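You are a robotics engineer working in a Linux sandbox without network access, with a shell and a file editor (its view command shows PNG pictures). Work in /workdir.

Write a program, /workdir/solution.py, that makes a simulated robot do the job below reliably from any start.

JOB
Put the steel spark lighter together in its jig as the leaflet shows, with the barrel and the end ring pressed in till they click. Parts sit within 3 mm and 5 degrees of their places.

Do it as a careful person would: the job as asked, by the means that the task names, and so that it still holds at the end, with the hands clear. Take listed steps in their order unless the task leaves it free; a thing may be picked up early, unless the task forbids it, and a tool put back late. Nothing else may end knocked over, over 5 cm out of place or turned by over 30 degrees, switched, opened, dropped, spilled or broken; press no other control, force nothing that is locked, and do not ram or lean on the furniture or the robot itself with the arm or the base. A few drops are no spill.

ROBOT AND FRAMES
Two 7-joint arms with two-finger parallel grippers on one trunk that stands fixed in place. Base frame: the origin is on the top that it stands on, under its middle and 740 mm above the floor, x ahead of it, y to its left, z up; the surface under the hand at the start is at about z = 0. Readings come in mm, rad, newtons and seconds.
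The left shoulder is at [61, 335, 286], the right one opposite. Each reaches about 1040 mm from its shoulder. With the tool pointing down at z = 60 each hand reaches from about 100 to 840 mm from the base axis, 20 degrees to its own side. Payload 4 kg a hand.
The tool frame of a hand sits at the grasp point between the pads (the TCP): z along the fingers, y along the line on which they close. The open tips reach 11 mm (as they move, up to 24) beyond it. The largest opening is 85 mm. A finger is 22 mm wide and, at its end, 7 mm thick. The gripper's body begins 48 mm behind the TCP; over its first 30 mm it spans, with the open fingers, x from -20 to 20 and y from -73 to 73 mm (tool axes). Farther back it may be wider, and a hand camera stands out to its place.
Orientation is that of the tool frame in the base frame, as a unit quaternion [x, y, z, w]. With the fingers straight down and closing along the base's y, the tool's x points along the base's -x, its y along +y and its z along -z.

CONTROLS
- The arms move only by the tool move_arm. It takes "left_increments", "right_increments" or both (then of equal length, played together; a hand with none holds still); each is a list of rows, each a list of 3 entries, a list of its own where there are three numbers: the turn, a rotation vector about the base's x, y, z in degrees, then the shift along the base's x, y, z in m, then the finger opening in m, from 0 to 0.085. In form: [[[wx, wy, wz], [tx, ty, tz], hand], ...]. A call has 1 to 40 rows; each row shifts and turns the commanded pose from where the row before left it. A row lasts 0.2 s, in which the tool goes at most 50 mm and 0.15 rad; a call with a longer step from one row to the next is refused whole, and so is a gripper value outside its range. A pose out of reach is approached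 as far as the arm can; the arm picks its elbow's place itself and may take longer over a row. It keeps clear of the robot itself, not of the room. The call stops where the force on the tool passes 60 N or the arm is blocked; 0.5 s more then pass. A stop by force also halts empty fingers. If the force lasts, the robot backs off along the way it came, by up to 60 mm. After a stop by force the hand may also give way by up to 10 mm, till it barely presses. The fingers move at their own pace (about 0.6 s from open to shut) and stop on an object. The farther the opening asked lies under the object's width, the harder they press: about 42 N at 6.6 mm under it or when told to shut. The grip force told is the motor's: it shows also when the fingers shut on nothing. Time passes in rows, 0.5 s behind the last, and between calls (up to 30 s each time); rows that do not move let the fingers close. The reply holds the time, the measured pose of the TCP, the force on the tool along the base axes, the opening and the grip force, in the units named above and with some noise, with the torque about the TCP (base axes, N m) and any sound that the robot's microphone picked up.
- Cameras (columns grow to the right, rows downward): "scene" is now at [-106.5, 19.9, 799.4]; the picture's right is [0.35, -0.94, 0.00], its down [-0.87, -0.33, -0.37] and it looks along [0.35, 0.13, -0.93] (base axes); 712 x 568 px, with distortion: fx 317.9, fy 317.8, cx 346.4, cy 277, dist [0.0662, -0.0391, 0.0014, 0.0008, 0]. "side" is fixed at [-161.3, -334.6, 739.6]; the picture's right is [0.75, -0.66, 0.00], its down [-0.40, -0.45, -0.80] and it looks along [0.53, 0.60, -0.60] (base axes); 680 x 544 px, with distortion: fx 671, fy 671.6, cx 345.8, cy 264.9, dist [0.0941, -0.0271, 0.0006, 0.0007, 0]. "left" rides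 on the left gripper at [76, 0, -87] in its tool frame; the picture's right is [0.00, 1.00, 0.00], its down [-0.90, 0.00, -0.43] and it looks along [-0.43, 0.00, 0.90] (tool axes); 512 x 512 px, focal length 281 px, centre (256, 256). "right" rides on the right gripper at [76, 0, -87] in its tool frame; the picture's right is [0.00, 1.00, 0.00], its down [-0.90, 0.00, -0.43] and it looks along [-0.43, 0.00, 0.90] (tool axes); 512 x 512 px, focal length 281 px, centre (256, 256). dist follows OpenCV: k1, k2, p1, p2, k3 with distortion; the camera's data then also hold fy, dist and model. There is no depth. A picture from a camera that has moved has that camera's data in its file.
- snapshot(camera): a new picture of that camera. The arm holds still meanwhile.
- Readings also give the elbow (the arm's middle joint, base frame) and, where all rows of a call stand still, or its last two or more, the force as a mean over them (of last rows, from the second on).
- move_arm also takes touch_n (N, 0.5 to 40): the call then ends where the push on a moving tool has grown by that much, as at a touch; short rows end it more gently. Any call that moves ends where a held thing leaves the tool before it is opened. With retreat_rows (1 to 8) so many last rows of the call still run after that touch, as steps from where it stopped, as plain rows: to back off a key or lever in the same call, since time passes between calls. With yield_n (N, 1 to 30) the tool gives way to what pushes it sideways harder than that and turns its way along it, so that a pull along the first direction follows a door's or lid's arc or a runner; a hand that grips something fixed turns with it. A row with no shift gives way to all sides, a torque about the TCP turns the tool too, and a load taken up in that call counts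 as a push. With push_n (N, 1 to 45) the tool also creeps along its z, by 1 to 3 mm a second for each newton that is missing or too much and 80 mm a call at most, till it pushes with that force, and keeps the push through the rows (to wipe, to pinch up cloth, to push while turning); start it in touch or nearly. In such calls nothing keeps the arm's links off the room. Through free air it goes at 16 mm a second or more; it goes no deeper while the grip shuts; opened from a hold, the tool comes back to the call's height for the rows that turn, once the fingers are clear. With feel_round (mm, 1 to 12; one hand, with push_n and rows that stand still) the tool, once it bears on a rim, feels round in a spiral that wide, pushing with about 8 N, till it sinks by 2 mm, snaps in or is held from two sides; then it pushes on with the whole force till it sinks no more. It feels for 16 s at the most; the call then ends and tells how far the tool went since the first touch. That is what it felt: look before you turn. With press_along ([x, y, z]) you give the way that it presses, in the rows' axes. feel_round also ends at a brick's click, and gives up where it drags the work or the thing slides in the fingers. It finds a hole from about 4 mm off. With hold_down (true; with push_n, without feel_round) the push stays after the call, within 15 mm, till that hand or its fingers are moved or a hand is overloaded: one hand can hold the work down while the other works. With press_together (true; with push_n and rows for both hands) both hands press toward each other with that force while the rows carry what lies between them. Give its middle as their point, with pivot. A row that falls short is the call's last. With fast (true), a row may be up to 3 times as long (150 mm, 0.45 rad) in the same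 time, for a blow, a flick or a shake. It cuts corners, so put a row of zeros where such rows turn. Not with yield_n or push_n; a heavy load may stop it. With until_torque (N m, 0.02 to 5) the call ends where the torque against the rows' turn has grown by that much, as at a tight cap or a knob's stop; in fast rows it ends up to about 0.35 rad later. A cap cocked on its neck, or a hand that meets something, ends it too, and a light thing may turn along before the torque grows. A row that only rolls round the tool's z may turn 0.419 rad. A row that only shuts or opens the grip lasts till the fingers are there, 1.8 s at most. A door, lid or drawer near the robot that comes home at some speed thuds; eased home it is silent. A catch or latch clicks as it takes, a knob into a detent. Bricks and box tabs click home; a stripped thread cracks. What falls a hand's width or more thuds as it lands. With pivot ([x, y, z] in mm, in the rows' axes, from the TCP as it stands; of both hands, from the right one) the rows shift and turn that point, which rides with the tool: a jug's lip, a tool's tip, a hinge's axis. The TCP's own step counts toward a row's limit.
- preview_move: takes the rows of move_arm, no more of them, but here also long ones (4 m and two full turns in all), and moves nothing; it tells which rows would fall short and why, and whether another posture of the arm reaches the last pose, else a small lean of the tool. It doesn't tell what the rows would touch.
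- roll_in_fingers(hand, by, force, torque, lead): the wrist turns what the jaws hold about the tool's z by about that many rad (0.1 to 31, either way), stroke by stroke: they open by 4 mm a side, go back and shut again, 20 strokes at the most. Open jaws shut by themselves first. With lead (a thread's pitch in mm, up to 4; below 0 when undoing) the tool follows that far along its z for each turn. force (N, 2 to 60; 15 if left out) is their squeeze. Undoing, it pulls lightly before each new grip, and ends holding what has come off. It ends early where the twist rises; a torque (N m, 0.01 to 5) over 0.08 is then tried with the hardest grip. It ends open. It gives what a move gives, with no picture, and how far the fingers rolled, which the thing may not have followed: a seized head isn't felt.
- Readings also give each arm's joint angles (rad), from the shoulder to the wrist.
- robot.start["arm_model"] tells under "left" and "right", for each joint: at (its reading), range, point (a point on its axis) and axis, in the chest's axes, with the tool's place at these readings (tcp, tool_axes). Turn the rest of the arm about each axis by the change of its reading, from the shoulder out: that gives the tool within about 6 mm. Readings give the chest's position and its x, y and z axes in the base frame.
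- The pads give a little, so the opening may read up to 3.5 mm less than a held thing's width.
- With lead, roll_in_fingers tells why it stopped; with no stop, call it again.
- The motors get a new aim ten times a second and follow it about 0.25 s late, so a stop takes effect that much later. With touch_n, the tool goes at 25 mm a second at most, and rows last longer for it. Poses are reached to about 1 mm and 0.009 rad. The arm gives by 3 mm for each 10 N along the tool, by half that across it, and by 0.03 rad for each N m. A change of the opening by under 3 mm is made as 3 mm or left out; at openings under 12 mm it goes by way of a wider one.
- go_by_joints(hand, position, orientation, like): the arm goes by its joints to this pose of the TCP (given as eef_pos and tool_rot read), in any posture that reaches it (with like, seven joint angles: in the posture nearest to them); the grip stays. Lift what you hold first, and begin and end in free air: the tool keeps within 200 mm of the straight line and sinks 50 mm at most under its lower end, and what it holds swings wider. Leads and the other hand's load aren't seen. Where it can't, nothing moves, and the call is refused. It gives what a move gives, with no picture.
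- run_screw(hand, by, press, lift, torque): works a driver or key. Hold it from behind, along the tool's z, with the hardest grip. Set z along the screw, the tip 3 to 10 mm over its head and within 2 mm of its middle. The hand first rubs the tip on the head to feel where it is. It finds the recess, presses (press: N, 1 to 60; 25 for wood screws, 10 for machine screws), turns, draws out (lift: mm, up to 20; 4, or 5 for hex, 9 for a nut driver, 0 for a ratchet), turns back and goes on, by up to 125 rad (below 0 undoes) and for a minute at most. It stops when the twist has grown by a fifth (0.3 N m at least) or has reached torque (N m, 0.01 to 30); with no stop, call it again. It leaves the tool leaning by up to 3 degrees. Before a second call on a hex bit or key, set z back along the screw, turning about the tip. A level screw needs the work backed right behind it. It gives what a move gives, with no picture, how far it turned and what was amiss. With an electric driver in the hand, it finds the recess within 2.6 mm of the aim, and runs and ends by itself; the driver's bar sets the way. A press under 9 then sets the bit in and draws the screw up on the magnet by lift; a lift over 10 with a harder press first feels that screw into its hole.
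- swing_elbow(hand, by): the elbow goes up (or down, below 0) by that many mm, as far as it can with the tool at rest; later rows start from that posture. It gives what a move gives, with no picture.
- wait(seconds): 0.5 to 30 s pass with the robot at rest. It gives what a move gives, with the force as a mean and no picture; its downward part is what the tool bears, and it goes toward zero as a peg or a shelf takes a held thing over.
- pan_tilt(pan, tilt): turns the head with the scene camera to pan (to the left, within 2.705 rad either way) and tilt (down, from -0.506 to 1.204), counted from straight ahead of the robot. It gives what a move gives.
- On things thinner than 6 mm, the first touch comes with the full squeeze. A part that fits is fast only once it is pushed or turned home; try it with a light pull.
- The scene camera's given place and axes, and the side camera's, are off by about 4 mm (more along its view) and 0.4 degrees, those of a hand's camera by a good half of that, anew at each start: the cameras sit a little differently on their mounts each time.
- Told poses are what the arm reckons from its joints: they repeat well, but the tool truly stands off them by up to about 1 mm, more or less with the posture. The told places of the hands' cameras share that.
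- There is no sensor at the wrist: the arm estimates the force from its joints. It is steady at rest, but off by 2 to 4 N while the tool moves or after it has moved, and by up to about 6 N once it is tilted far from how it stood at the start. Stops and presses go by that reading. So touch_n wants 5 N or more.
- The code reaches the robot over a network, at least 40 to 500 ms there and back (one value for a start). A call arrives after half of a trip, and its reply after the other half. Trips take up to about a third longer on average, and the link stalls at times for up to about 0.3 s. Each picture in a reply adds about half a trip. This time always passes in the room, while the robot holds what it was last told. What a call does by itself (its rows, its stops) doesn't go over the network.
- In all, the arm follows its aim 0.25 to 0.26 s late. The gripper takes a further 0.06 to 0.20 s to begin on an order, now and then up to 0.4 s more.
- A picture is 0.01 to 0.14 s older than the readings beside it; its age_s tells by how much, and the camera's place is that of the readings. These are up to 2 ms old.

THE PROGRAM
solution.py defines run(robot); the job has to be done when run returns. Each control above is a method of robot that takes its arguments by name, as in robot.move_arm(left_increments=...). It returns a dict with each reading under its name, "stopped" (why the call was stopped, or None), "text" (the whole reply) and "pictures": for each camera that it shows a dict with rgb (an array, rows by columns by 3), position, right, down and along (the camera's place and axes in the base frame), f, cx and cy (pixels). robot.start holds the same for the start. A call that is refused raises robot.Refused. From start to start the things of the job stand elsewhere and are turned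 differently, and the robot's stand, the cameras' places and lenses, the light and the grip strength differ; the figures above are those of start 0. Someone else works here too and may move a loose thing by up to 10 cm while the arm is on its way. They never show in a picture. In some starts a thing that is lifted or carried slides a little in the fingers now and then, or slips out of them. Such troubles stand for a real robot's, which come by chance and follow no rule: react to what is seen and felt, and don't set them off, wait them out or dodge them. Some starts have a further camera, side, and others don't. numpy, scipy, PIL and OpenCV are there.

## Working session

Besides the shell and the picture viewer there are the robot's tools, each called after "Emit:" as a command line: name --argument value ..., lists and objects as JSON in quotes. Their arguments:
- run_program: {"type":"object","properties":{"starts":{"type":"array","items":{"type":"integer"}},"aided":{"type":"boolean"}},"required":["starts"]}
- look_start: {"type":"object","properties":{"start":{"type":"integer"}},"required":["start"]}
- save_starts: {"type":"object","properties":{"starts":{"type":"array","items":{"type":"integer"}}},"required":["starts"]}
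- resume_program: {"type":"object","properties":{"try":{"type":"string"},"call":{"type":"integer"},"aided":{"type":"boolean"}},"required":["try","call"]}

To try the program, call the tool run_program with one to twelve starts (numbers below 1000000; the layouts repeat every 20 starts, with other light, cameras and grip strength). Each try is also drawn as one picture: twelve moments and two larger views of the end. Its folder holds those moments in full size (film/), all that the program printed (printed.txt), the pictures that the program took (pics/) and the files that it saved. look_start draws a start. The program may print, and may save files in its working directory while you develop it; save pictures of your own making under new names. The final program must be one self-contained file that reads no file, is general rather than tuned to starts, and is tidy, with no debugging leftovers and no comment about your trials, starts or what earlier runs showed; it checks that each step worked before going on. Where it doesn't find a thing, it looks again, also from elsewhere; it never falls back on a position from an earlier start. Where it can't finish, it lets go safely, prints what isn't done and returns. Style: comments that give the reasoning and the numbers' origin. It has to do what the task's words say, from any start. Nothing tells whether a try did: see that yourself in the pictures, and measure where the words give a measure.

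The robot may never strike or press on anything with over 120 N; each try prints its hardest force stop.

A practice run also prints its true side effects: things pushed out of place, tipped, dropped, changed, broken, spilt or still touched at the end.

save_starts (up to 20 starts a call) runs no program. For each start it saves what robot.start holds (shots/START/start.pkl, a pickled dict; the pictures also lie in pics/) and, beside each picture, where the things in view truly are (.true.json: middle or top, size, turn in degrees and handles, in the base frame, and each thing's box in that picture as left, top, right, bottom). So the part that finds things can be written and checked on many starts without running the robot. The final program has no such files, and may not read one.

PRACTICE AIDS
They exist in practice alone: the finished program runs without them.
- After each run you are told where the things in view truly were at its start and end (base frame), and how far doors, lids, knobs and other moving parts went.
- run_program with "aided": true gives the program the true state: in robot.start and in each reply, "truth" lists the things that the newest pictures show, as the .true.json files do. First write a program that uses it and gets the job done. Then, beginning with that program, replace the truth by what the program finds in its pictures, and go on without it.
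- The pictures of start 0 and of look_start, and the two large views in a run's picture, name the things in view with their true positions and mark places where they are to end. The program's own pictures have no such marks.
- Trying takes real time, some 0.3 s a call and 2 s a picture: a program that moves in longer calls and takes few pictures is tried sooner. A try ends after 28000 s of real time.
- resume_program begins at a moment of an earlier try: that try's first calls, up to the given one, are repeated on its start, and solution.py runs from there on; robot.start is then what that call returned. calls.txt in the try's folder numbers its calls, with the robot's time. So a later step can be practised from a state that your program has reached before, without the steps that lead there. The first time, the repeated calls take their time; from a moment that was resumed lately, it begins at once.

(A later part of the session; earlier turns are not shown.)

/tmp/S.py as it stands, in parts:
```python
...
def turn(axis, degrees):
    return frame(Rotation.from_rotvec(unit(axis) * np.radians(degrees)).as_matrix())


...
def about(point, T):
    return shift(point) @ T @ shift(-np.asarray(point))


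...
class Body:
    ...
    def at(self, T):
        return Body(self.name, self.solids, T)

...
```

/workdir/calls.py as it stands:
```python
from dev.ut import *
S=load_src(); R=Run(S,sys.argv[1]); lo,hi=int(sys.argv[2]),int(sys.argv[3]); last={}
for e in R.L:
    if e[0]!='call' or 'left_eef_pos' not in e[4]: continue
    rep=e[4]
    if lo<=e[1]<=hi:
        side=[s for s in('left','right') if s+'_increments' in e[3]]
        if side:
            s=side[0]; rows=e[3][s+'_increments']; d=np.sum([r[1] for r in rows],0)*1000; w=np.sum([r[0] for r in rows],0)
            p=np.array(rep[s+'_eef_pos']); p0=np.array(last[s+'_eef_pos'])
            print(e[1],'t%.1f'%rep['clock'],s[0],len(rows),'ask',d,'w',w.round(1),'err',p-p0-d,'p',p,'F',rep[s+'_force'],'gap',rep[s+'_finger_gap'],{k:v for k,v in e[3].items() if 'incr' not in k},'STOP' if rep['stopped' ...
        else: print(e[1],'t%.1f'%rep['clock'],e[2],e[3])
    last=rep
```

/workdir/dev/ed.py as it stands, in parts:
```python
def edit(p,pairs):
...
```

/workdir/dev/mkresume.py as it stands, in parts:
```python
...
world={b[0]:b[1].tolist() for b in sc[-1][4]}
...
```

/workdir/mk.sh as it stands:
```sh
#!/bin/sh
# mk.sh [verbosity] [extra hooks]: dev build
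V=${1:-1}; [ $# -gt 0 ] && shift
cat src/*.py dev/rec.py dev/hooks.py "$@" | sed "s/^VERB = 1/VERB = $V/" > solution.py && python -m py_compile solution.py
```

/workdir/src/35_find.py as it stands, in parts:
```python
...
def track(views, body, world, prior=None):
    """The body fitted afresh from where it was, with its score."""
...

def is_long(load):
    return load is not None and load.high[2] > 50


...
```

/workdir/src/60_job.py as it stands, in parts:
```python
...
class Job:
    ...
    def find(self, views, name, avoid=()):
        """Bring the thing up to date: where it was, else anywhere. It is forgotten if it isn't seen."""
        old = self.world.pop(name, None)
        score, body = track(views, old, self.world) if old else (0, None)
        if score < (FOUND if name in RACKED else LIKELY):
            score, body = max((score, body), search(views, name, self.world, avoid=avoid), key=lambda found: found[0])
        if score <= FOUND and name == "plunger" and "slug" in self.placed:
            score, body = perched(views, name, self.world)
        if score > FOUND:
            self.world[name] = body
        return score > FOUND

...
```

```bash
cd /workdir; cat > /tmp/e.py <<'EOF'
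from dev.ed import edit
edit('src/35_find.py', [('''def is_long(load):''', '''def either_way_up(views, ring, world):
    """The ring as it was found or end for end, whichever shows better; its outline is the same both ways."""
    ways = [track(views, ring.at(ring.T @ about((0, 0, 6), turn(X, degrees))), world) for degrees in (0, 180)]
    # Upright, the small hole on top puts that way ahead by 0.25. Upside down, its dark inside favours neither.
    return max(ways, key=lambda way: way[0] + 0.12 * (way[1].tilt > 165))[1]


def is_long(load):''')])
edit('src/60_job.py', [('''                self.world[name] = body
                if attempt or self.neighbours_stayed''', '''                self.world[name] = either_way_up(views, body, self.world) if name == "ring" else body
                if attempt or self.neighbours_stayed''')])
EOF
PYTHONPATH=. python /tmp/e.py; cat dev/mkresume.py; python calls.py 046_start45 380 412; tail -5 runs/046_start45/printed.txt
```

```text
"""mkresume.py RUN CALL placed,... -> /tmp/resume.py (dev hook that restores the job's state)"""
import sys,pickle,numpy as np
run,n,placed=sys.argv[1],int(sys.argv[2]),sys.argv[3].split(',')
L=pickle.load(open(f'runs/{run}/log.pkl','rb'))
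sc=[e for e in L if e[0]=='scene' and e[2]<=n]
world={b[0]:b[1].tolist() for b in sc[-1][4]}
mounts={}
for e in sc:
    if e[1]=='survey':
        for v in e[3]: mounts[v['n'][1]]=(np.linalg.inv(v['told'])@v['T']).tolist()
open('/tmp/resume.py','w').write(f'''
def _prep(job):
    for k,T in {world!r}.items(): job.world[k]=SHAPES[k].at(np.array(T))
    for a in job.arms: a.mount=np.array({mounts!r}[a.side])
    job.placed={[p for p in placed if p]!r}
Job.prepare=_prep
_persist=Job.persist
Job.persist=lambda j,action,name: None if name in {placed!r} and action.__name__!='straighten' else _persist(j,action,name)
''')
print(list(world),list(mounts))
380 t815.7 r 3 ask [0. 0. 0.] w [0. 0. 0.] err [0.  0.1 0. ] p [282.3 162.   39.8] F [-0.1, 1.3, -0.3] gap 37.2 {} 
381 t818.4 r 10 ask [ 0.    0.   54.95] w [ 0.  0. -0.] err [-0.1   0.2  -2.25] p [282.2 162.2  92.5] F [0.2, 1.7, -1.9] gap 37.6 {} 
382 t821.5 r 10 ask [15.77 -1.64 17.21] w [-22.4  -4.4 -41.5] err [ 0.13 -0.76 -0.41] p [298.1 159.8 109.3] F [-0.8, -0.4, -1.4] gap 85.2 {} 
383 t824.1 r 10 ask [15.73 -1.45 -2.69] w [-12.6 -10.1 -44.5] err [-0.33  0.35 -0.01] p [313.5 158.7 106.6] F [-1.8, 0.0, 0.6] gap 85.2 {} 
385 t826.7 r 7 ask [-77.88  45.05   0.08] w [ 0.   0.  -0.1] err [-0.12 -0.05  0.22] p [235.5 203.7 106.9] F [1.2, -1.3, -0.1] gap 85.2 {} 
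387 t833.4 r 10 ask [ 14.03 -17.17  -3.68] w [ -0.5  -5.1 -43.8] err [ 0.07  0.37 -0.52] p [249.6 186.9 102.7] F [-1.3, 0.0, -0.1] gap 41.5 {} 
388 t835.0 swing_elbow {'hand': 'right', 'by': 30.869476786163773}
389 t837.7 r 10 ask [ 14.07 -17.22 -23.54] w [  2.7  -6.7 -43.5] err [ 0.13 -0.28  0.04] p [263.8 169.7  79.4] F [-0.6, -0.5, 0.5] gap 41.5 {} 
390 t839.2 swing_elbow {'hand': 'right', 'by': 18.776542529337917}
392 t841.1 r 5 ask [  0.4   -0.21 -15.96] w [0. 0. 0.] err [-0.5  -0.09 -0.54] p [263.8 169.7  63.1] F [-0.5, -1.1, 0.1] gap 41.5 {} 
393 t843.8 r 10 ask [  0.1   -0.09 -20.83] w [0. 0. 0.] err [ 0.1   0.59 -0.47] p [264.  170.2  41.8] F [-1.5, -0.4, 0.9] gap 41.5 {'touch_n': 7} 
394 t845.4 r 3 ask [0. 0. 0.] w [0. 0. 0.] err [0.  0.1 0.2] p [264.  170.3  42. ] F [-1.5, -0.4, 0.7] gap 24.4 {} 
395 t847.5 r 7 ask [ 0.  0. 20.] w [0. 0. 0.] err [ 0.3 -0.7  0.6] p [264.3 169.6  62.6] F [-0.7, -0.6, -0.8] gap 24.4 {} 
396 t854.5 r 36 ask [  15.64 -356.08    0.16] w [28.9 52.1 -1.9] err [  0.66  -0.12 145.94] p [ 280.6 -186.6  208.7] F [0.3, -0.3, 1.3] gap 0.0 {} STOP
397 t856.1 r 3 ask [0. 0. 0.] w [0. 0. 0.] err [ 0.   0.1 -0.1] p [ 280.6 -186.5  208.6] F [0.1, -0.2, 1.3] gap 12.0 {} 
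398 t857.0 l 1 ask [0. 0. 0.] w [0. 0. 0.] err [0. 0. 0.] p [340.1 530.  311.1] F [1.1, -0.8, 1.3] gap 36.0 {} 
399 t859.8 r 11 ask [ 0.  0. 90.] w [ 0. -0.  0.] err [ 0.3  0.1 -0.1] p [ 280.9 -186.4  298.5] F [1.5, -0.3, -0.9] gap 12.0 {} 
400 t863.8 l 14 ask [ -27.54 -360.03   32.48] w [ 0.  -0.1 -0.1] err [ 0.24  0.53 -0.48] p [312.8 170.5 343.1] F [0.8, 1.5, 1.5] gap 85.2 {} 
402 t868.0 r 13 ask [31.81 56.54 44.31] w [-14.4 -49.3  26.5] err [-0.21  0.16  0.79] p [ 312.4 -129.7  343.3] F [-0.8, -0.4, 0.8] gap 85.2 {} 
404 t872.3 r 14 ask [  27.53 -400.08  -33.03] w [-0.1  0.   0. ] err [-0.13 -0.52 -0.57] p [ 339.8 -530.3  309.7] F [-0.7, 0.3, 1.0] gap 85.2 {} 
405 t875.1 l 10 ask [ -12.41 -194.73 -112.18] w [ -0.  -0. -30.] err [-0.19 -1.07 -0.22] p [300.2 -25.1 230.8] F [-1.0, -0.6, -1.2] gap 85.2 {} 
406 t877.8 l 10 ask [ -12.42 -194.6  -132.18] w [ -0.  -0. -30.] err [0.62 0.7  0.68] p [ 288.4 -219.    99.3] F [-0.4, 0.0, 2.4] gap 85.2 {} 
408 t880.4 l 7 ask [77.78 44.92 -0.17] w [-0. -0.  0.] err [ 0.62  0.28 -0.13] p [ 366.8 -173.8   99. ] F [1.0, 0.1, 0.6] gap 85.2 {} 
410 t888.3 l 13 ask [-47.15 -12.79 -33.15] w [-0.1 -0.  59.8] err [-0.65 -0.21  0.45] p [ 319.  -186.8   66.3] F [-0.7, 0.6, 0.6] gap 41.2 {} 
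412 t890.5 l 6 ask [ -1.     0.33 -16.18] w [-0.  0. -0.] err [ 0.4   0.47 -0.42] p [ 318.4 -186.    49.7] F [0.8, 0.8, 0.1] gap 41.2 {} 
Setback with the ring: the ring didn't go in.
Setback with the ring: the ring didn't go in.
Setback with the ring: the ring didn't go in.
Not done: the ring couldn't be put in its place. Not in the jig: ring.
END t=1981 calls=997 cpu=367
```

```bash
cd /workdir; python dev/mkresume.py 046_start45 399 grip,barrel,electrode,crystal,slug,plunger && ./mk.sh 2 /tmp/resume.py; sed -n 395,403p runs/046_start45/calls.txt | cut -c1-160
```

```text
['table', 'robot', 'board', 'leaflet', 'wall', 'grip', 'barrel', 'jig', 'plunger'] ['left', 'right']
395 847.5 s move_arm
396 854.5 s move_arm
397 856.1 s move_arm
398 857.0 s move_arm
399 859.8 s move_arm
400 863.8 s move_arm
401 863.9 s snapshot
402 868.0 s move_arm
403 868.1 s snapshot
```

Emit:
resume_program --try "046_start45" --call 399 --aided true

```text
start 45: the program ran to its end; ended at 1073 s after 99 calls; force stops 0; side effects: none; picture: runs/047_start45/film.png
truly, at the start (base frame, mm): finger grip middle [239.0, 2.0, 23.0], turned -89.0 degrees; long electrode middle [368.0, 178.0, 54.0], turned -90.0 degrees; piezo crystal middle [212.0, -56.0, 20.0], turned -30.0 degrees; striker slug middle [436.0, -208.0, 7.0], turned 137.0 degrees; push plunger middle [302.0, -152.0, 37.0], turned 121.0 degrees; steel barrel middle [367.0, 118.0, 82.0], turned -90.0 degrees; end ring middle [212.0, 64.0, 17.0], turned -114.0 degrees; spark lighter leaflet middle [544.0, 38.0, 133.0], turned -90.0 degrees; upright jig middle [315.0, 20.0, 57.0], turned -90.0 degrees; spark lighter board middle [305.0, 20.0, 28.0], turned -90.0 degrees
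truly, at the end (base frame, mm): finger grip middle [316.0, 19.0, 109.0], turned -90.0 degrees; long electrode middle [316.0, 19.0, 72.0], turned -136.0 degrees; piezo crystal middle [316.0, 19.0, 124.0], turned 26.0 degrees; striker slug middle [316.0, 20.0, 140.0], turned -164.0 degrees; push plunger middle [316.0, 19.0, 173.0], turned 124.0 degrees; steel barrel middle [316.0, 19.0, 96.0], turned -76.0 degrees; end ring middle [316.0, 19.0, 165.0], turned -105.0 degrees
   #80 t=1045 ['stopped in row 3 (left hand): the held thing left the tool; the commanded pose is now the measured one']
The lighter is put together, and the barrel and the ring have clicked.
END t=1073 calls=99 cpu=33
```

View /workdir/runs/047_start45/film.png

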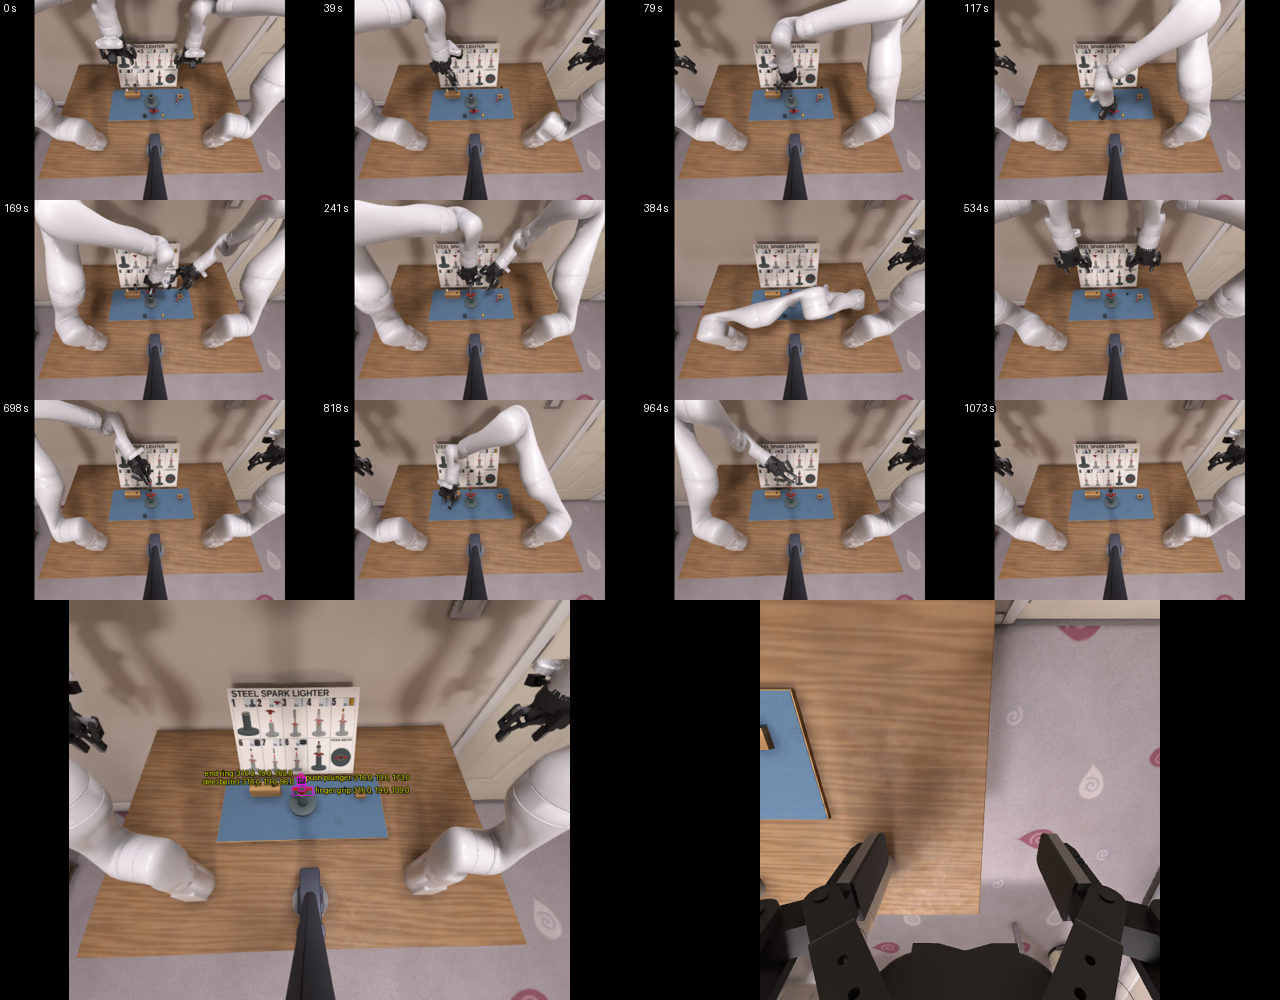

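```bash
cd /workdir; cut -c1-170 runs/047_start45/trace.txt | head -60; echo; cut -c1-200 runs/046_start44/trace.txt | head -70
```

```text
#4 t868 survey 2 missing []
#10 t880 inspect ring left [ 318. -187.   18.] tilt 180 e[ 0.5 -0.4  1.2]/180
#20 t906  pick left cost 10.8 lean 30 pitch 150 gap 24.8
#26 t929  set down left ['lying'] F [1.5 1.9 0.1]
#31 t937 inspect ring left [332. -77.  24.] tilt 89 e[ 0.5 -0.5  0.9]/90
#37 t954  pick left cost 6.0 lean 1 pitch 90 gap 24.0
#45 t973  sight ring h 199.4 off [3.02 1.23] tilt 1.8 wing 1.6 sup [0.6  0.43 0.6  0.54 0.53] e[-1.2  0.7 -0.2]/1
#49 t979  sight ring h 175.2 off [ 0.8  -1.65] tilt 0.2 wing 1.2 sup [0.54 0.29 0.6  0.46 0.54] e[-1.5  0.7 -0.2]/1
#52 t982  sight ring h 175.3 off [ 1.6  -0.25] tilt 0.1 wing 1.7 sup [0.53 0.29 0.6  0.46 0.54] e[-0.8 -0.3 -0.1]/1
#54 t988  gate ('plunger', 168) True h 161.4 F [-0.4 -0.6 -1.9] looks 2
#57 t990  sight ring h 147.9 off [ 0.39 -0.47] tilt 0.1 wing 0.4 sup [0.58 0.56 0.67 0.37 0.59] e[-1.3 -1.   0.8]/1
#62 t1001  gate ('barrel', 142) True h 135.7 F [-0.8  2.6  2.3] looks 1
#66 t1005  sight ring h 135.2 off [ 0.13 -0.45] tilt 1.8 wing 1.7 sup [0.61 0.41 0.6  0.56 0.63] e[-1.6 -0.2  0.2]/0
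#75 t1030  sight ring h 136.0 off [0.4  0.01] tilt 1.2 wing 0.2 sup [0.63 0.52 0.5  0.58 0.69] e[-1.1 -0.1  0.9]/0
#80 t1045    #80 t=1045 ['stopped in row 3 (left hand): the held thing left the tool; the commanded pose is now the measured one']
#83 t1047  sight ring h 134.6 off [0.61 0.3 ] tilt 0.7 wing 0.1 sup [0.64 0.53 0.59 0.56 0.66] e[-1.7  0.7  0.5]/0
#83 t1047  press ring ['heard: snap']
#85 t1047  sight grip h 86.3 off [ 1.53 -0.45] tilt 1.1 wing 0.1 sup [0.64 0.59 0.56 0.65 0.52] e[-1.6  0.6  0.2]/0
#87 t1047  sight barrel h -72.0 off [-1.11  0.94] tilt 0.4 wing 0.1 sup [0.64 0.52 0.56 0.65 0.6 ] e[-2.3  0.9  0.1]/0
#89 t1047  sight plunger h 122.0 off [-1.17  0.47] tilt 2.0 wing 0.0 sup [0.64 0.52 0.59 0.66 0.56] e[-2.3  1.2  0.4]/1
#91 t1047  sight ring h 134.7 off [0.67 0.25] tilt 0.5 wing 0.0 sup [0.63 0.52 0.58 0.56 0.66] e[-1.2  0.7  0.6]/0
#91 t1047 The lighter is put together, and the barrel and the ring have clicked.
#99 t1073 END t=1073 calls=99 cpu=33

#43 t100 survey 2 missing []
#49 t114 inspect grip right [376. 188.  23.] tilt 0 e[-0.3  0.7  0.1]/0
#58 t139  pick left cost 7.2 lean 45 pitch 45 gap 64.9
#63 t156    #63 t=156 ['heard: thud', 'stopped in row 15 (left hand): the held thing left the tool; the commanded pose is now the measured one']
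#63 t156 Setback with the grip: the grip slipped out of the fingers.
#73 t178 survey 2 missing []
#79 t192 inspect grip left [ 254. -141.   23.] tilt 180 e[ 1.2 -0.4  0.4]/180
#86 t219 Setback with the grip: the fingers didn't close on the grip.
#94 t239 survey 2 missing []
#101 t254 inspect grip left [ 228. -131.   23.] tilt 179 e[ 0.9 -0.1 -0.2]/180
#108 t282  pick left cost 1.1 lean 0 pitch 179 gap 23.5
#113 t307  set down left ['<lambda>'] F [ 1.2  0.7 -2.6]
#117 t313 inspect grip left [ 234. -129.   23.] tilt 179 e[1.1 0.2 0.3]/180
#125 t331 Setback with the grip: the fingers didn't close on the grip.
#134 t352 survey 2 missing []
#139 t365 inspect grip left [ 206. -139.   23.] tilt 180 e[0.8 0.4 0.2]/180
#147 t393 Setback with the grip: the fingers didn't close on the grip.
#156 t416 survey 2 missing []
#162 t430 inspect grip left [ 249. -211.   23.] tilt 180 e[1.2 0.5 0.3]/180
#170 t458  pick right cost 12.7 lean 45 pitch 135 gap 64.9
#180 t487  set down right ['lying'] F [ 0.7  0.2 -1.3]
#187 t500 inspect grip right [232. 173.  23.] tilt 90 e[-0.6  1.1  0.1]/90
#194 t515  pick right cost 5.4 lean 1 pitch 90 gap 65.6
#200 t553  set down right ['lying'] F [ 1.8  1.1 -2.4]
#204 t558 inspect grip right [268. 172.  23.] tilt 89 e[-0.6  0.2  0. ]/90
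#213 t582  pick left cost 8.6 lean 44 pitch 45 gap 65.6
#223 t606  sight grip h 112.5 off [0.86 0.71] tilt 2.3 wing 0.1 sup [0.63 0.57] e[ 0.  -0.1  0.4]/1
#226 t610  sight grip h 100.1 off [0.32 0.27] tilt 0.1 wing 0.1 sup [0.62 0.61] e[-0.1  0.3  0.1]/2
#228 t616  gate ('jig', 92) True h 87.0 F [1.4 2.  4.9] looks 1
#232 t620  sight grip h 86.4 off [0.51 0.07] tilt 0.3 wing 0.1 sup [0.63 0.59] e[-0.1  0.3  0.4]/0
#241 t643 inspect barrel left [368.  68.  83.] tilt 0 e[0.5 0.4 0.9]/0
#247 t657  pick left cost 0.5 lean 0 pitch 0 gap 18.4
#253 t667  sight barrel h 43.8 off [-0.53  0.08] tilt 0.3 wing 0.5 sup [0.59 0.59 0.66] e[1.  0.4 1.4]/0
#257 t677  sight barrel h 11.4 off [ 0.5  -0.34] tilt 0.4 wing 0.4 sup [0.6  0.59 0.63] e[0.5 0.4 0.9]/0
#264 t696  gate ('grip', 5) True h -70.4 F [-0.4  3.5  5. ] looks 1
#268 t701  sight barrel h -70.0 off [0.11 0.03] tilt 0.1 wing 0.5 sup [0.61 0.6  0.7 ] e[1.1 1.  1.3]/0
#276 t716  sight barrel h -71.2 off [ 0.12 -0.98] tilt 0.5 wing 0.6 sup [0.61 0.59 0.7 ] e[1.  0.5 1.3]/0
#276 t716  press barrel ['heard: snap']
#282 t729 inspect electrode left [367. 128.  55.] tilt 1 e[ 0.5 -0.3  1.1]/0
#290 t750  pick right cost 1.3 lean 1 pitch 0 gap 13.9
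#296 t762  sight electrode h 160.7 off [-1.47  0.9 ] tilt 1.6 wing -0.0 sup [0.61 0.55 0.63 0.51] e[-0.5  0.3 -0.9]/1
#299 t768  sight electrode h 149.7 off [0.63 0.37] tilt 0.3 wing 0.1 sup [0.6  0.59 0.65 0.46] e[-0.4  0.3 -0.5]/1
#302 t776  gate ('barrel', 142) True h 135.0 F [1.2 0.  0.3] looks 1
#305 t780  sight electrode h 74.0 off [0.84 0.87] tilt 0.2 wing 0.2 sup [0.61 0.6  0.63 0.43] e[ 0.2  0.7 -0.1]/1
#311 t789  sight electrode h 62.7 off [0.97 0.23] tilt 0.2 wing 0.2 sup [0.61 0.61 0.58 0.54] e[0.6 1.1 1.1]/1
#311 t789  gate ('barrel', 66) True h 62.7 F [ 0.4 -1.1  0.3] looks 2
#319 t805  bore electrode True 0.112
#324 t815 inspect crystal right [229.  21.  20.] tilt 0 e[-0.2  0.8 -0.1]/0
#330 t831  pick right cost 10.3 lean 35 pitch 35 gap 13.9
#330 t831 Traceback (most recent call last):
  File "solution.py", line 1956, in run
    try: _run(R)
         ~~~~^^^
  File "solution.py", line 1917, in run
    job.work()
    ~~~~~~~~^^
  File "solution.py", line 1896, in work
    self.persist(self.put_in, name)
    ~~~~~~~~~~~~^^^^^^^^^^^^^^^^^^^
  File "solution.py", line 1887, in persist
    return action(name)
  File "solution.py", line 1720, in put_in
    arm = self.worker = next((arm for arm in self.arms if arm.load), None) or self.fetch(name)
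                                                                              ~~~~~~~~~~^^^^^^
  File "solution.py", line 2016, in _ff
    for way in LAY[name]: _lay(job, name, way)
                          ~~~~^^^^^^^^^^^^^^^^
  File "solution.py", line 2010, in _lay
    try: job.set_down(arm, [way])
         ~~~~~~~~~~~~^^^^^^^^^^^^
```

```bash
cd /workdir; python calls.py 046_start44 81 88; echo; python calls.py 046_start44 120 127; echo; python calls.py 046_start44 142 149; echo; python calls.py 046_start44 165 171; cat dev/hooks.py | head -120
```

```text
81 t207.5 l 12 ask [ 19.74 337.99  82.79] w [ 0.  -0.  39.9] err [ 0.56  0.11 -0.79] p [340.7 530.2 309.3] F [0.9, 1.4, 1.6] gap 84.7 {} 
82 t211.7 r 15 ask [ -74.86  384.42 -237.43] w [  8.8  44.7 -18.1] err [-0.44  0.48 -0.57] p [ 265.  -144.9   71.7] F [0.0, 0.2, 1.0] gap 80.2 {} 
84 t213.8 r 5 ask [ -1.45   0.58 -15.79] w [ 0. -0.  0.] err [-0.15 -0.48  0.59] p [ 263.4 -144.8   56.5] F [0.2, -0.2, 0.5] gap 79.9 {} 
85 t216.7 r 11 ask [  0.03   0.01 -23.88] w [ 0. -0.  0.] err [ 0.17 -0.11  0.28] p [ 263.6 -144.9   32.9] F [-0.4, 1.1, -0.6] gap 79.9 {'touch_n': 7} 
86 t218.8 r 3 ask [0. 0. 0.] w [0. 0. 0.] err [ 1.3 -0.9  2.9] p [ 264.9 -145.8   35.8] F [2.6, -1.4, 8.8] gap 11.2 {} 
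87 t220.9 r 3 ask [0. 0. 0.] w [0. 0. 0.] err [-0.3 -0.2  0. ] p [ 264.6 -146.    35.8] F [-0.2, 0.5, -1.4] gap 22.8 {} 
88 t221.8 l 1 ask [0. 0. 0.] w [0. 0. 0.] err [0. 0. 0.] p [340.6 529.8 309.6] F [1.2, 1.6, 1.9] gap 85.3 {} 

120 t322.2 l 10 ask [-18.85   5.05 -37.95] w [-27.8  13.8 -33.7] err [-0.05  0.15 -0.15] p [ 243.8 -125.8   72.5] F [1.9, 1.6, 2.6] gap 79.9 {} 
121 t323.9 swing_elbow {'hand': 'left', 'by': 28.538532781789854}
123 t326.2 l 6 ask [ -0.84   0.24 -15.99] w [ 0. -0.  0.] err [ 0.04 -0.44  0.29] p [ 242.9 -125.9   56.9] F [0.7, 2.2, 3.0] gap 79.9 {} 
124 t329.1 l 11 ask [ -0.03   0.11 -22.48] w [ 0.  0. -0.] err [ 0.03  0.49 -0.42] p [ 242.9 -125.3   34. ] F [0.9, 1.8, 1.6] gap 79.9 {'touch_n': 7} 
125 t331.4 l 3 ask [0. 0. 0.] w [0. 0. 0.] err [ 0.7 -0.8  2.6] p [ 243.6 -126.1   36.6] F [2.0, 2.3, 5.5] gap 11.2 {} 
126 t332.9 l 3 ask [0. 0. 0.] w [0. 0. 0.] err [-0.3  1.2 -0.4] p [ 243.3 -124.9   36.2] F [0.8, 3.1, 4.5] gap 23.1 {} 
127 t338.7 l 25 ask [  0.   0. 260.] w [-0. -0. -0.] err [-0.2 -0.6 -0.9] p [ 243.1 -125.5  295.3] F [1.8, 1.3, -1.3] gap 22.8 {} 

142 t384.1 r 11 ask [ -67.89  201.15 -128.86] w [-26.5  23.2  40.9] err [ 0.79 -1.05 -0.14] p [ 204.2 -127.5   72.2] F [2.3, -1.2, -1.6] gap 79.9 {} 
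143 t385.7 swing_elbow {'hand': 'right', 'by': 22.578434122682552}
145 t387.9 r 6 ask [ -1.13   0.27 -15.99] w [ 0. -0.  0.] err [-0.27  0.23  0.09] p [ 202.6 -126.9   56.4] F [1.3, -0.5, -0.2] gap 79.9 {} 
146 t390.8 r 11 ask [  0.06  -0.05 -23.81] w [ 0. -0.  0.] err [0.64 0.15 0.91] p [ 203.3 -126.8   33.5] F [-0.4, -0.1, -2.2] gap 79.9 {'touch_n': 7} 
147 t393.1 r 3 ask [0. 0. 0.] w [0. 0. 0.] err [-2.8  1.3  2.2] p [ 200.5 -125.5   35.7] F [-4.6, 1.6, 7.1] gap 0.0 {} 
148 t395.2 r 3 ask [0. 0. 0.] w [0. 0. 0.] err [-0.3  0.1  0.3] p [ 200.2 -125.4   36. ] F [-0.5, -0.6, -0.5] gap 11.6 {} 
149 t396.1 l 1 ask [0. 0. 0.] w [ 0.  0. -0.] err [0.1 0.  0. ] p [338.7 530.4 309.5] F [-0.7, 0.7, -0.2] gap 85.3 {} 

165 t449.4 swing_elbow {'hand': 'right', 'by': 20.368708665339682}
167 t451.7 r 6 ask [ -1.15   0.37 -16.04] w [ 0.  0. -0.] err [ 0.45 -0.37 -0.26] p [ 259.4 -212.6   56.6] F [0.7, -1.6, -0.1] gap 79.9 {} 
168 t454.6 r 11 ask [ -0.03   0.03 -23.87] w [0. 0. 0.] err [-0.57  0.37  0.47] p [ 258.8 -212.2   33.2] F [0.8, -1.1, 0.5] gap 79.9 {'touch_n': 7} 
169 t456.3 r 3 ask [0. 0. 0.] w [0. 0. 0.] err [0.1 0.  0.1] p [ 258.9 -212.2   33.3] F [0.8, -1.2, 0.7] gap 64.9 {} 
170 t458.4 r 7 ask [ 0.  0. 20.] w [0. 0. 0.] err [ 0.2 -0.1 -0.3] p [ 259.1 -212.3   53. ] F [0.2, -0.9, -3.1] gap 64.9 {} 
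171 t464.9 r 17 ask [ -3.98  95.74 111.5 ] w [31.4 -3.4 33.7] err [ 0.08  0.76 -0.  ] p [ 255.2 -115.8  164.5] F [0.7, -2.1, -0.3] gap 64.9 {} 
VERB = 1
VIEWS = []
def _wrap(cls, name, after):
    f = getattr(cls, name)
    def g(self, *a, **k):
        n = len(VIEWS); r = f(self, *a, **k); after(self, r, VIEWS[n:], *a, **k); return r
    setattr(cls, name, g)
def _say(*a):
    with open('trace.txt', 'a') as f: _print('#%d t%.0f' % (R.n, R.clock), *a, file=f)
_print = print
def print(*a):
    _print(*a); _say(*a)
def _log(job, tag, views):
    LOG.append(('scene', tag, R.n, [_v(v) for v in views], [_b(b) for b in job.world.values()], [_b(a.load.at(a.T @ a.load.T)) for a in job.arms if a.load], dict(R.truth)))
def _err(b):
    o = R.truth.get(b.name)
    return '' if not o else 'e%s/%d' % ((b.middle - o['centre']).round(1), o['tilt'])
def _keep(s, r, v):
    VIEWS.append(r)
    if len(VIEWS) > 14: o = VIEWS[-15]; o.rgb = o.slopes = o.colours = o.level = None
_wrap(Arm, 'look', _keep)
def _sight(job, r, views, arm, fresh=None, first=0):
    _log(job, 'sight', views)
    n = arm.load.name if arm.load else fresh or job.placed[-1]
    b = arm.load.at(arm.T @ arm.load.T) if arm.load else job.world.get(n)
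    if b is None: return _say('sight', r)
    ref = job.world['jig' if n == 'grip' else 'grip' if n == 'barrel' else 'barrel']
    at = ref.top if n != 'barrel' else ref.foot
    p = apply(b.T, (0, 0, 76 if n == 'electrode' else 0))
    if VERB > 1 or not arm.load: _say(' sight', n, 'h %.1f' % job.height(b), 'off', (p - at)[:2], 'tilt %.1f' % b.tilt, 'wing %.1f' % job.wing_error(b if n == 'grip' else job.world['grip']), 'sup', np.array(list(r.values())), _err(b))
_wrap(Job, 'sight', _sight)
_wrap(Job, 'inspect', lambda j, r, v, n: _say('inspect', n, 'NOT FOUND') if not r else (_log(j, 'inspect ' + n, v[-2:]), _say('inspect', n, r.side, j.world[n].middle.round(0), 'tilt %.0f' % j.world[n].tilt, _err(j.world[n]))))
_wrap(Job, 'survey', lambda j, r, v, *a: (_log(j, 'survey', v), _say('survey', len(v), 'missing', [n for n in j.loose() if n not in j.world])))
_wrap(Job, 'pick', lambda j, r, v, g: (_log(j, 'pick', v), _say(' pick', g.arm.side, 'cost %.1f lean %.0f pitch %.0f gap %.1f' % (g.cost, angle(g.T[:3, 2], -Z), angle(g.load.axis, -Z), g.arm.read('finger_gap')))))
_wrap(Job, 'pass_gate', lambda j, r, v, arm, *a: _say(' gate', a, r, 'h %.1f' % j.height(arm.held), 'F', arm.read('force'), 'looks', len(v) // 2))
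_wrap(Job, 'press_home', lambda j, r, v, n: _say(' press', n, j.readings['sounds']))
_wrap(Job, 'shows_in_barrel', lambda j, r, v, a, n: (_log(j, 'installed ' + n, v[-1:]), _say(' bore', n, r, '%.3f' % cv2.mean(v[-1].colours['yellow'], v[-1].cover([Body('b', [rod(7, (-1, 0))], shift(j.world['barrel'].top))]))[0])))
_wrap(Job, 'set_down', lambda j, r, v, a, w: _say(' set down', a.side, [x.__name__ for x in w], 'F', a.read('force')))
_wrap(Job, 'straighten', lambda j, r, v, n: _say(' straighten looks', len(v) // 2, 'wing %.1f' % j.wing_error(j.world['grip'])))
```

```bash
cd /workdir; cat src/40_arms.py
```

```text
# --------------------------------------------------------------------------
# Arms: reach, routes and moves
# --------------------------------------------------------------------------

class Setback(Exception):
    """A step didn't work out; the message says what was seen or felt."""


class NoWay(Setback):
    """No free route was found, so nothing has moved."""


class Slip(Setback):
    """The held part has left the fingers."""


# Link lengths from the robot's arm model; a link is at most 50 mm in radius.
UPPER_ARM, FOREARM, WRIST, LINK_RADIUS = 421, 314, 309.5, 50
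# The least gap (mm) kept from each thing: about twice the error of its place.
MARGINS = {"table": 1, "board": 1, "leaflet": 2.5, "wall": 5, "robot": 15, "hand": 15, "link": 15}
PART_MARGIN = 1.2
# Routes keep this much more, and stay above the tallest loose part (the plunger
# on the board, 64 mm), in case someone has put it elsewhere.
ROUTE_ROOM, ROUTE_FLOOR = 12, 75
# A shelf hangs over the table, with brackets down to 710 mm. With the TCP under this
# height the wrist stays below them; the elbow can't reach that high so far ahead.
CEILING = 350
# A route's ends are lifted, or an empty hand is drawn back along its fingers: (up, back).
# Its middle may bow out: upward, away from the robot or toward it.
ENDS = [(up, 0) for up in (0, 20, 45, 75, 110, 150, 200, 260)] + [(0, 80), (0, 150), (60, 150)]
BOWS = ((0, 0, 0), (0, 0, 70), (90, 0, 0), (-70, 0, 0), (90, 0, 70))
# The joint angles at home with the elbow upright; the two arms count them mirrored.
HOME_JOINTS = np.radians([4, 5, 45, 97, -4, 79, 41]).tolist()


def cheapest(options):
    """The options whose first entry, their cost, is finite, in order."""
    return sorted((o for o in options if o[0] < np.inf), key=lambda o: o[0])


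def eased(A, B, spin, mm, bow=(0, 0, 0), stretch=(0, 1)):
    """Poses from A to B that start and end slowly, with steps of at most mm and 8 degrees.

    The tool's axis swings the short way while the tool spins about it by `spin`.
    The way's middle lies off the straight line by `bow`; `stretch` picks a part of the way.
    """
    tilt = Rotation.from_matrix(swing(A[:3, 2], B[:3, 2])[:3, :3]).as_rotvec()
    line, arch = (B - A)[:3, 3], 4 * np.array(bow)
    length = max(np.linalg.norm(line + arch), np.linalg.norm(line - arch))
    rows = max(length / mm, np.hypot(np.degrees(np.linalg.norm(tilt)), spin) / 8) * (stretch[1] - stretch[0])
    n = int(np.ceil(rows)) + 2
    speeds = np.r_[0.35, 0.7, np.ones(max(n - 3, 0)), 0.7, 0.35] if rows > 1 else np.ones(1)
    return [frame(Rotation.from_rotvec(s * tilt).as_matrix() @ A[:3, :3], A[:3, 3] + s * line + s * (1 - s) * arch)
            @ turn(Z, s * spin) for s in np.interp(np.cumsum(speeds), (0, speeds.sum()), stretch)]


def clearances(poses, points, obstacles, reach):
    """For each pose, what the points have left over the obstacles' margins, `reach` at the most."""
    points = np.vstack([apply(T, points) for T in poses])
    least = np.full(len(points), float(reach))
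    for body in obstacles:
        margin = MARGINS.get(body.name, PART_MARGIN)
        least = np.minimum(least, body.distance(points, reach + margin) - margin)
    return least.reshape(len(poses), -1).min(1)


class Arm:
    """One arm. `readings` and `world` (bodies by name) are shared with the other one."""

    def __init__(self, robot, side, readings, world):
        self.robot, self.side, self.readings, self.world = robot, side, readings, world
        self.sign = 1 if side == "left" else -1
        self.shoulder = np.array([60.0, 330 * self.sign, 286])
        # Out to the side, where the hand is clear of the board and of the other arm's work.
        self.home = shift(340, 530 * self.sign, 310) @ turn(Z, 180) @ DOWN
        self.other = None
        self.opening = 85          # the opening last asked for
        self.load = None           # the held part, in the tool frame
        self.handle = None         # where the pads bear on it
        self.mount = np.eye(4)     # from the camera's told pose to its true one
        self.tint = None           # the board's colour in its first picture
        self.aim = self.T          # the pose last asked for

    def read(self, what):
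        return np.array(self.readings[f"{self.side}_{what}"], float)

    @property
    def T(self):
        return frame(Rotation.from_quat(self.read("tool_rot")).as_matrix(), self.read("eef_pos"))

    @property
    def gap(self):
        return int(np.clip(np.round(self.read("finger_gap")), 0, 85))

    @property
    def held(self):
        """The held part in the base frame."""
        return self.load.at(self.T @ self.load.T)

    @property
    def width(self):
        return self.handle.width

    def holds(self):
        """Whether the gap is about the part's width."""
        return -self.handle.give < self.read("finger_gap") - self.width < 2.5

    def check_hold(self):
        if self.load and not self.holds():
            raise Slip(f"the {self.load.name} slipped out of the fingers")

    def posture(self, T):
        """Elbow, wrist and the last joint's roll (degrees) with the elbow held high."""
        wrist = apply(T, (0, 0, -WRIST))
        span, line = np.linalg.norm(wrist - self.shoulder), unit(wrist - self.shoulder)
        along = np.clip((span ** 2 + UPPER_ARM ** 2 - FOREARM ** 2) / (2 * span), -UPPER_ARM, UPPER_ARM)
        elbow = self.shoulder + along * line + np.sqrt(UPPER_ARM ** 2 - along ** 2) * unit(Z - line[2] * line)
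        hinge = np.cross(wrist - elbow, T[:3, 2]) @ T[:3, :3]
        return elbow, wrist, float(np.degrees(np.arctan2(-hinge[0], -hinge[1])))

    def strain(self, T):
        """0 in an easy posture, rising to 1 a little short of the joints' ends."""
        elbow, wrist, roll = self.posture(T)
        span, bend = np.linalg.norm(wrist - self.shoulder), angle(wrist - elbow, T[:3, 2])
        twist = angle(np.cross(elbow - self.shoulder, wrist - elbow), np.cross(wrist - elbow, T[:3, 2]))
        # The joints allow spans of 262 to 722 mm, a bend of 117 and a roll of 175
        # degrees; with the wrist nearly straight, its joints would whip round.
        # The roll bars no route, since a route's spin always leads away from its ends.
        return max(0, (span - 640) / 65, (330 - span) / 50, (bend - 98) / 12, (45 - bend) / 20,
                   (twist - 70) / 40, min((abs(roll) - 125) / 38, 1.05))

    def effort(self, *poses):
        """The cost of working at these poses; infinite if one of them is out of reach."""
        strain = max(self.strain(T) for T in poses)
        _, wrist, roll = self.posture(poses[0])
        # With the wrist near the shoulder, or beside the mast, a small move swings the elbow far round.
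        cramped = max(0, 420 - np.linalg.norm(wrist - self.shoulder)) / 50 + max(0, 180 - wrist[0]) / 60
        return np.inf if strain > 1 else 2 * strain ** 2 + abs(roll) / 300 + cramped

    def bodies(self, T=None):
        """The arm as an obstacle for the other one: as it stands, or at the pose T."""
        elbow, T, gap = (self.read("elbow"), self.T, self.gap) if T is None else (self.posture(T)[0], T, 85)
        joints = [self.shoulder, elbow, apply(T, (0, 0, -WRIST))]
        links = [Body("link", [rod(LINK_RADIUS, (-30, np.linalg.norm(b - a) + 30))], shift(a) @ swing(Z, b - a))
                 for a, b in zip(joints, joints[1:])]
        return links + [hand_shape(gap).at(T)]

    def obstacles(self, without=None, other_at=None):
        return [b for b in self.world.values() if b.name != without] + self.other.bodies(other_at)

    def points(self, gap, load=None):
        return hand_points(gap) if load is None else np.vstack([hand_points(gap), load.skin(6)])

    def room(self, poses, gap, obstacles, load=None):
        """What the arm has left over the margins at the tightest of the poses."""
        joints = [self.posture(T)[:2] for T in poses]
        bones = np.vstack([np.vstack([np.linspace(self.shoulder, e, 9)[4:], np.linspace(e, w, 9)]) for e, w in joints])
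        tall = [b for b in obstacles if b.name in MARGINS]
        least = clearances([np.eye(4)], bones, tall, LINK_RADIUS + ROUTE_ROOM)[0] - LINK_RADIUS
        return least if least < 0 else min(least, clearances(poses, self.points(gap, load), obstacles, ROUTE_ROOM).min())

    def note(self, reply):
        """Take in a reply. False if its call ended early."""
        self.readings.update(reply)
        self.readings["sounds"] += [line for line in reply["text"].splitlines() if line.startswith("heard")]
        return not reply["stopped"] and "out of reach" not in reply["text"]

    def play(self, poses, rest=0, **options):
        """Run the poses as rows. False if the call ended early."""
        poses = [self.aim] + list(poses)
        poses += poses[-1:] * rest
        rows = [[np.degrees(turn_vector(A, B)).tolist(), ((B - A)[:3, 3] / 1000).tolist(), self.opening / 1000]
                for A, B in zip(poses, poses[1:])]
        whole = all(self.note(self.robot.move_arm(**{self.side + "_increments": rows[i:i + 40]}, **options))
                    for i in range(0, len(rows), 40))
        # Friction makes the tool hunt round its aim by about 0.4 mm and 0.2 degrees.
        # That is averaged out; a bigger miss means that the robot has changed the aim.
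        miss = np.r_[(self.T - poses[-1])[:3, 3], turn_vector(poses[-1], self.T)]
        hunting = np.repeat([np.linalg.norm(miss[:3]) < 1.6, np.linalg.norm(miss[3:]) < 0.015], 3)
        self.aim = nudge(miss * np.where(hunting, 0.25, 1), poses[-1][:3, 3]) @ poses[-1]
        self.check_hold()
        return whole

    def slide(self, goal, mm=15, **options):
        """Go straight to a pose nearby, in rows of that length."""
        left = inv(swing(self.aim[:3, 2], goal[:3, 2]) @ self.aim) @ goal
        return self.play(eased(self.aim, goal, heading(left[:3, 0]), mm), **options)

    def rise(self, height, mm=15):
        return self.slide(shift(0, 0, height) @ self.aim, mm)

    def set_fingers(self, opening):
        self.opening = opening
        self.play([], rest=3)

    def settle(self, goal, point, within):
        """Come down the last 2 mm anew, a few times at most, till `point` (tool frame) is that near sideways."""
        for _ in range(3):
            if np.linalg.norm((apply(goal, point) - apply(self.T, point))[:2]) < within:
                break
            self.play([shift(0, 0, z) @ goal for z in (2, 2, 1.3, 0.6, 0)], touch_n=6)

    def spin_to(self, goal):
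        """The spin about the tool's axis that leads to the goal and keeps the last joint between its ends."""
        roll, joint = self.posture(self.aim)[2], self.sign * np.degrees(self.read("joint angles")[6])
        swung = frame((swing(self.aim[:3, 2], goal[:3, 2]) @ self.aim)[:3, :3], goal[:3, 3])
        return self.posture(goal)[2] - (joint + wrap(roll - joint) + wrap(self.posture(swung)[2] - roll))

    def route(self, goal):
        """The stages of the shortest free way: straight out, across (bowed if need be) and straight in."""
        spin, obstacles = self.spin_to(goal), self.obstacles()
        # Empty fingers change their gap on the way.
        gaps = {self.gap} if self.load else {self.gap, self.opening}
        local, mm = self.points(min(gaps), self.load), 25 if self.load else 45

        def spare(poses):
            if any(T[2, 3] > CEILING or apply(T, local)[:, 2].min() < ROUTE_FLOOR or self.strain(T) > 1.3 for T in poses):
                return -np.inf
            return min(self.room(poses, gap, obstacles, self.load) for gap in gaps)

        def ends(end, gap, least):
            for up, back in ENDS:
                T = shift(0, 0, up) @ end @ shift(0, 0, -back)
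                if not (back and self.load) and (room := spare([T])) >= 0:
                    if self.room(eased(T, end, 0, 12), gap, obstacles, self.load) >= least:
                        yield up + 2 * back, T, room

        # A hand that starts within a margin may leave it, but mustn't go deeper.
        starts = ends(self.aim, self.gap, min(0, self.room([self.aim], self.gap, obstacles, self.load) - 1))
        goals = ends(goal, self.gap if self.load else self.opening, 0)
        ways = [(a + b + 4 * np.linalg.norm(bow), min(room_a, room_b), A, B, bow)
                for (a, A, room_a), (b, B, room_b), bow in itertools.product(starts, goals, BOWS)]
        best, way = -1, None
        for _, most, A, B, bow in cheapest(ways):
            # A longer way has to gain a millimetre.
            if most >= best + 1 and (room := spare(eased(A, B, spin, 15, bow))) >= best + 1:
                best, way = min(room, most), (A, B, bow)
        if not way:
            raise NoWay(f"the {self.side} hand has no free way")
        A, B, bow = way
        # The elbow sinks sideways by about half the tool's turn, so a stage turns by 60 degrees at the most.
        cuts = np.linspace(0, 1, 2 + int(np.hypot(spin, angle(A[:3, 2], B[:3, 2])) / 60))
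        stages = [eased(A, B, spin, mm, bow, stretch) for stretch in zip(cuts, cuts[1:])]
        stages[0] = eased(self.aim, A, 0, mm) + stages[0]
        stages[-1] += eased(B, goal, 0, mm)
        return stages

    def wound(self):
        """Whether the elbow has gone round behind the shoulder, so that reaching ahead may run the first joint into its end.

        That is put right only with an empty hand, since it swings a held part about.
        """
        first, second = np.degrees(self.read("joint angles")[:2])
        return second < -5 and abs(first) > 60 and not self.load

    def follow(self, stage):
        """Run a stage of a route, and raise the elbow again. False if the tool fell short."""
        arrived = self.play(stage)
        if self.readings["stopped"]:
            raise Setback(f"on its way the arm was {self.readings['stopped']}")
        sag = self.posture(self.T)[0][2] - self.read("elbow")[2]
        if sag > 15:
            self.note(self.robot.swing_elbow(hand=self.side, by=float(min(sag, 400))))
        return arrived and np.linalg.norm((self.T - stage[-1])[:3, 3]) < 8

    def travel(self, goal):
        """Go to the pose by a free route; if the tool falls short, plan once more from there."""
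        if self.wound() and goal is not self.home:
            self.park()
        if not any(all(map(self.follow, self.route(goal))) for _ in range(2)):
            raise Setback(f"the {self.side} hand fell short of its aim")

    def park(self):
        """Go home, and unwind the shoulder there, in free air. If there is no way, the other arm makes room first."""
        if np.linalg.norm((self.T - self.home)[:3, 3]) > 10:
            try:
                self.travel(self.home)
            except NoWay:
                self.other.travel(self.other.home)
                self.travel(self.home)
        if self.wound():
            # If that is refused, nothing has moved, and most places are still in reach.
            with contextlib.suppress(self.robot.Refused):
                self.note(self.robot.go_by_joints(hand=self.side, position=self.home[:3, 3].tolist(), like=HOME_JOINTS,
                                                  orientation=Rotation.from_matrix(self.home[:3, :3]).as_quat().tolist()))
            self.aim = self.T

    def look(self):
        self.note(self.robot.snapshot(camera=self.side))
        fingers = Body("hand", hand_shape(self.gap).solids[:9], self.T)
        view = View(self.readings["pictures"][self.side], self.mount, [fingers] + self.other.bodies(), self.tint)
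        self.tint = self.tint or view.tint
        return view


def stance(target, distance, azimuth, elevation, pitch=0, aside=0):
    """The tool pose whose camera sees the target from that way, with the tool pitched toward it."""
    T = turn(Z, azimuth + 180) @ DOWN @ turn(Y, -pitch)
    eye = target + apply(turn(Z, azimuth) @ turn(Y, -elevation), (distance, aside, 0))
    return shift(eye) @ T @ shift(-LENS)
```

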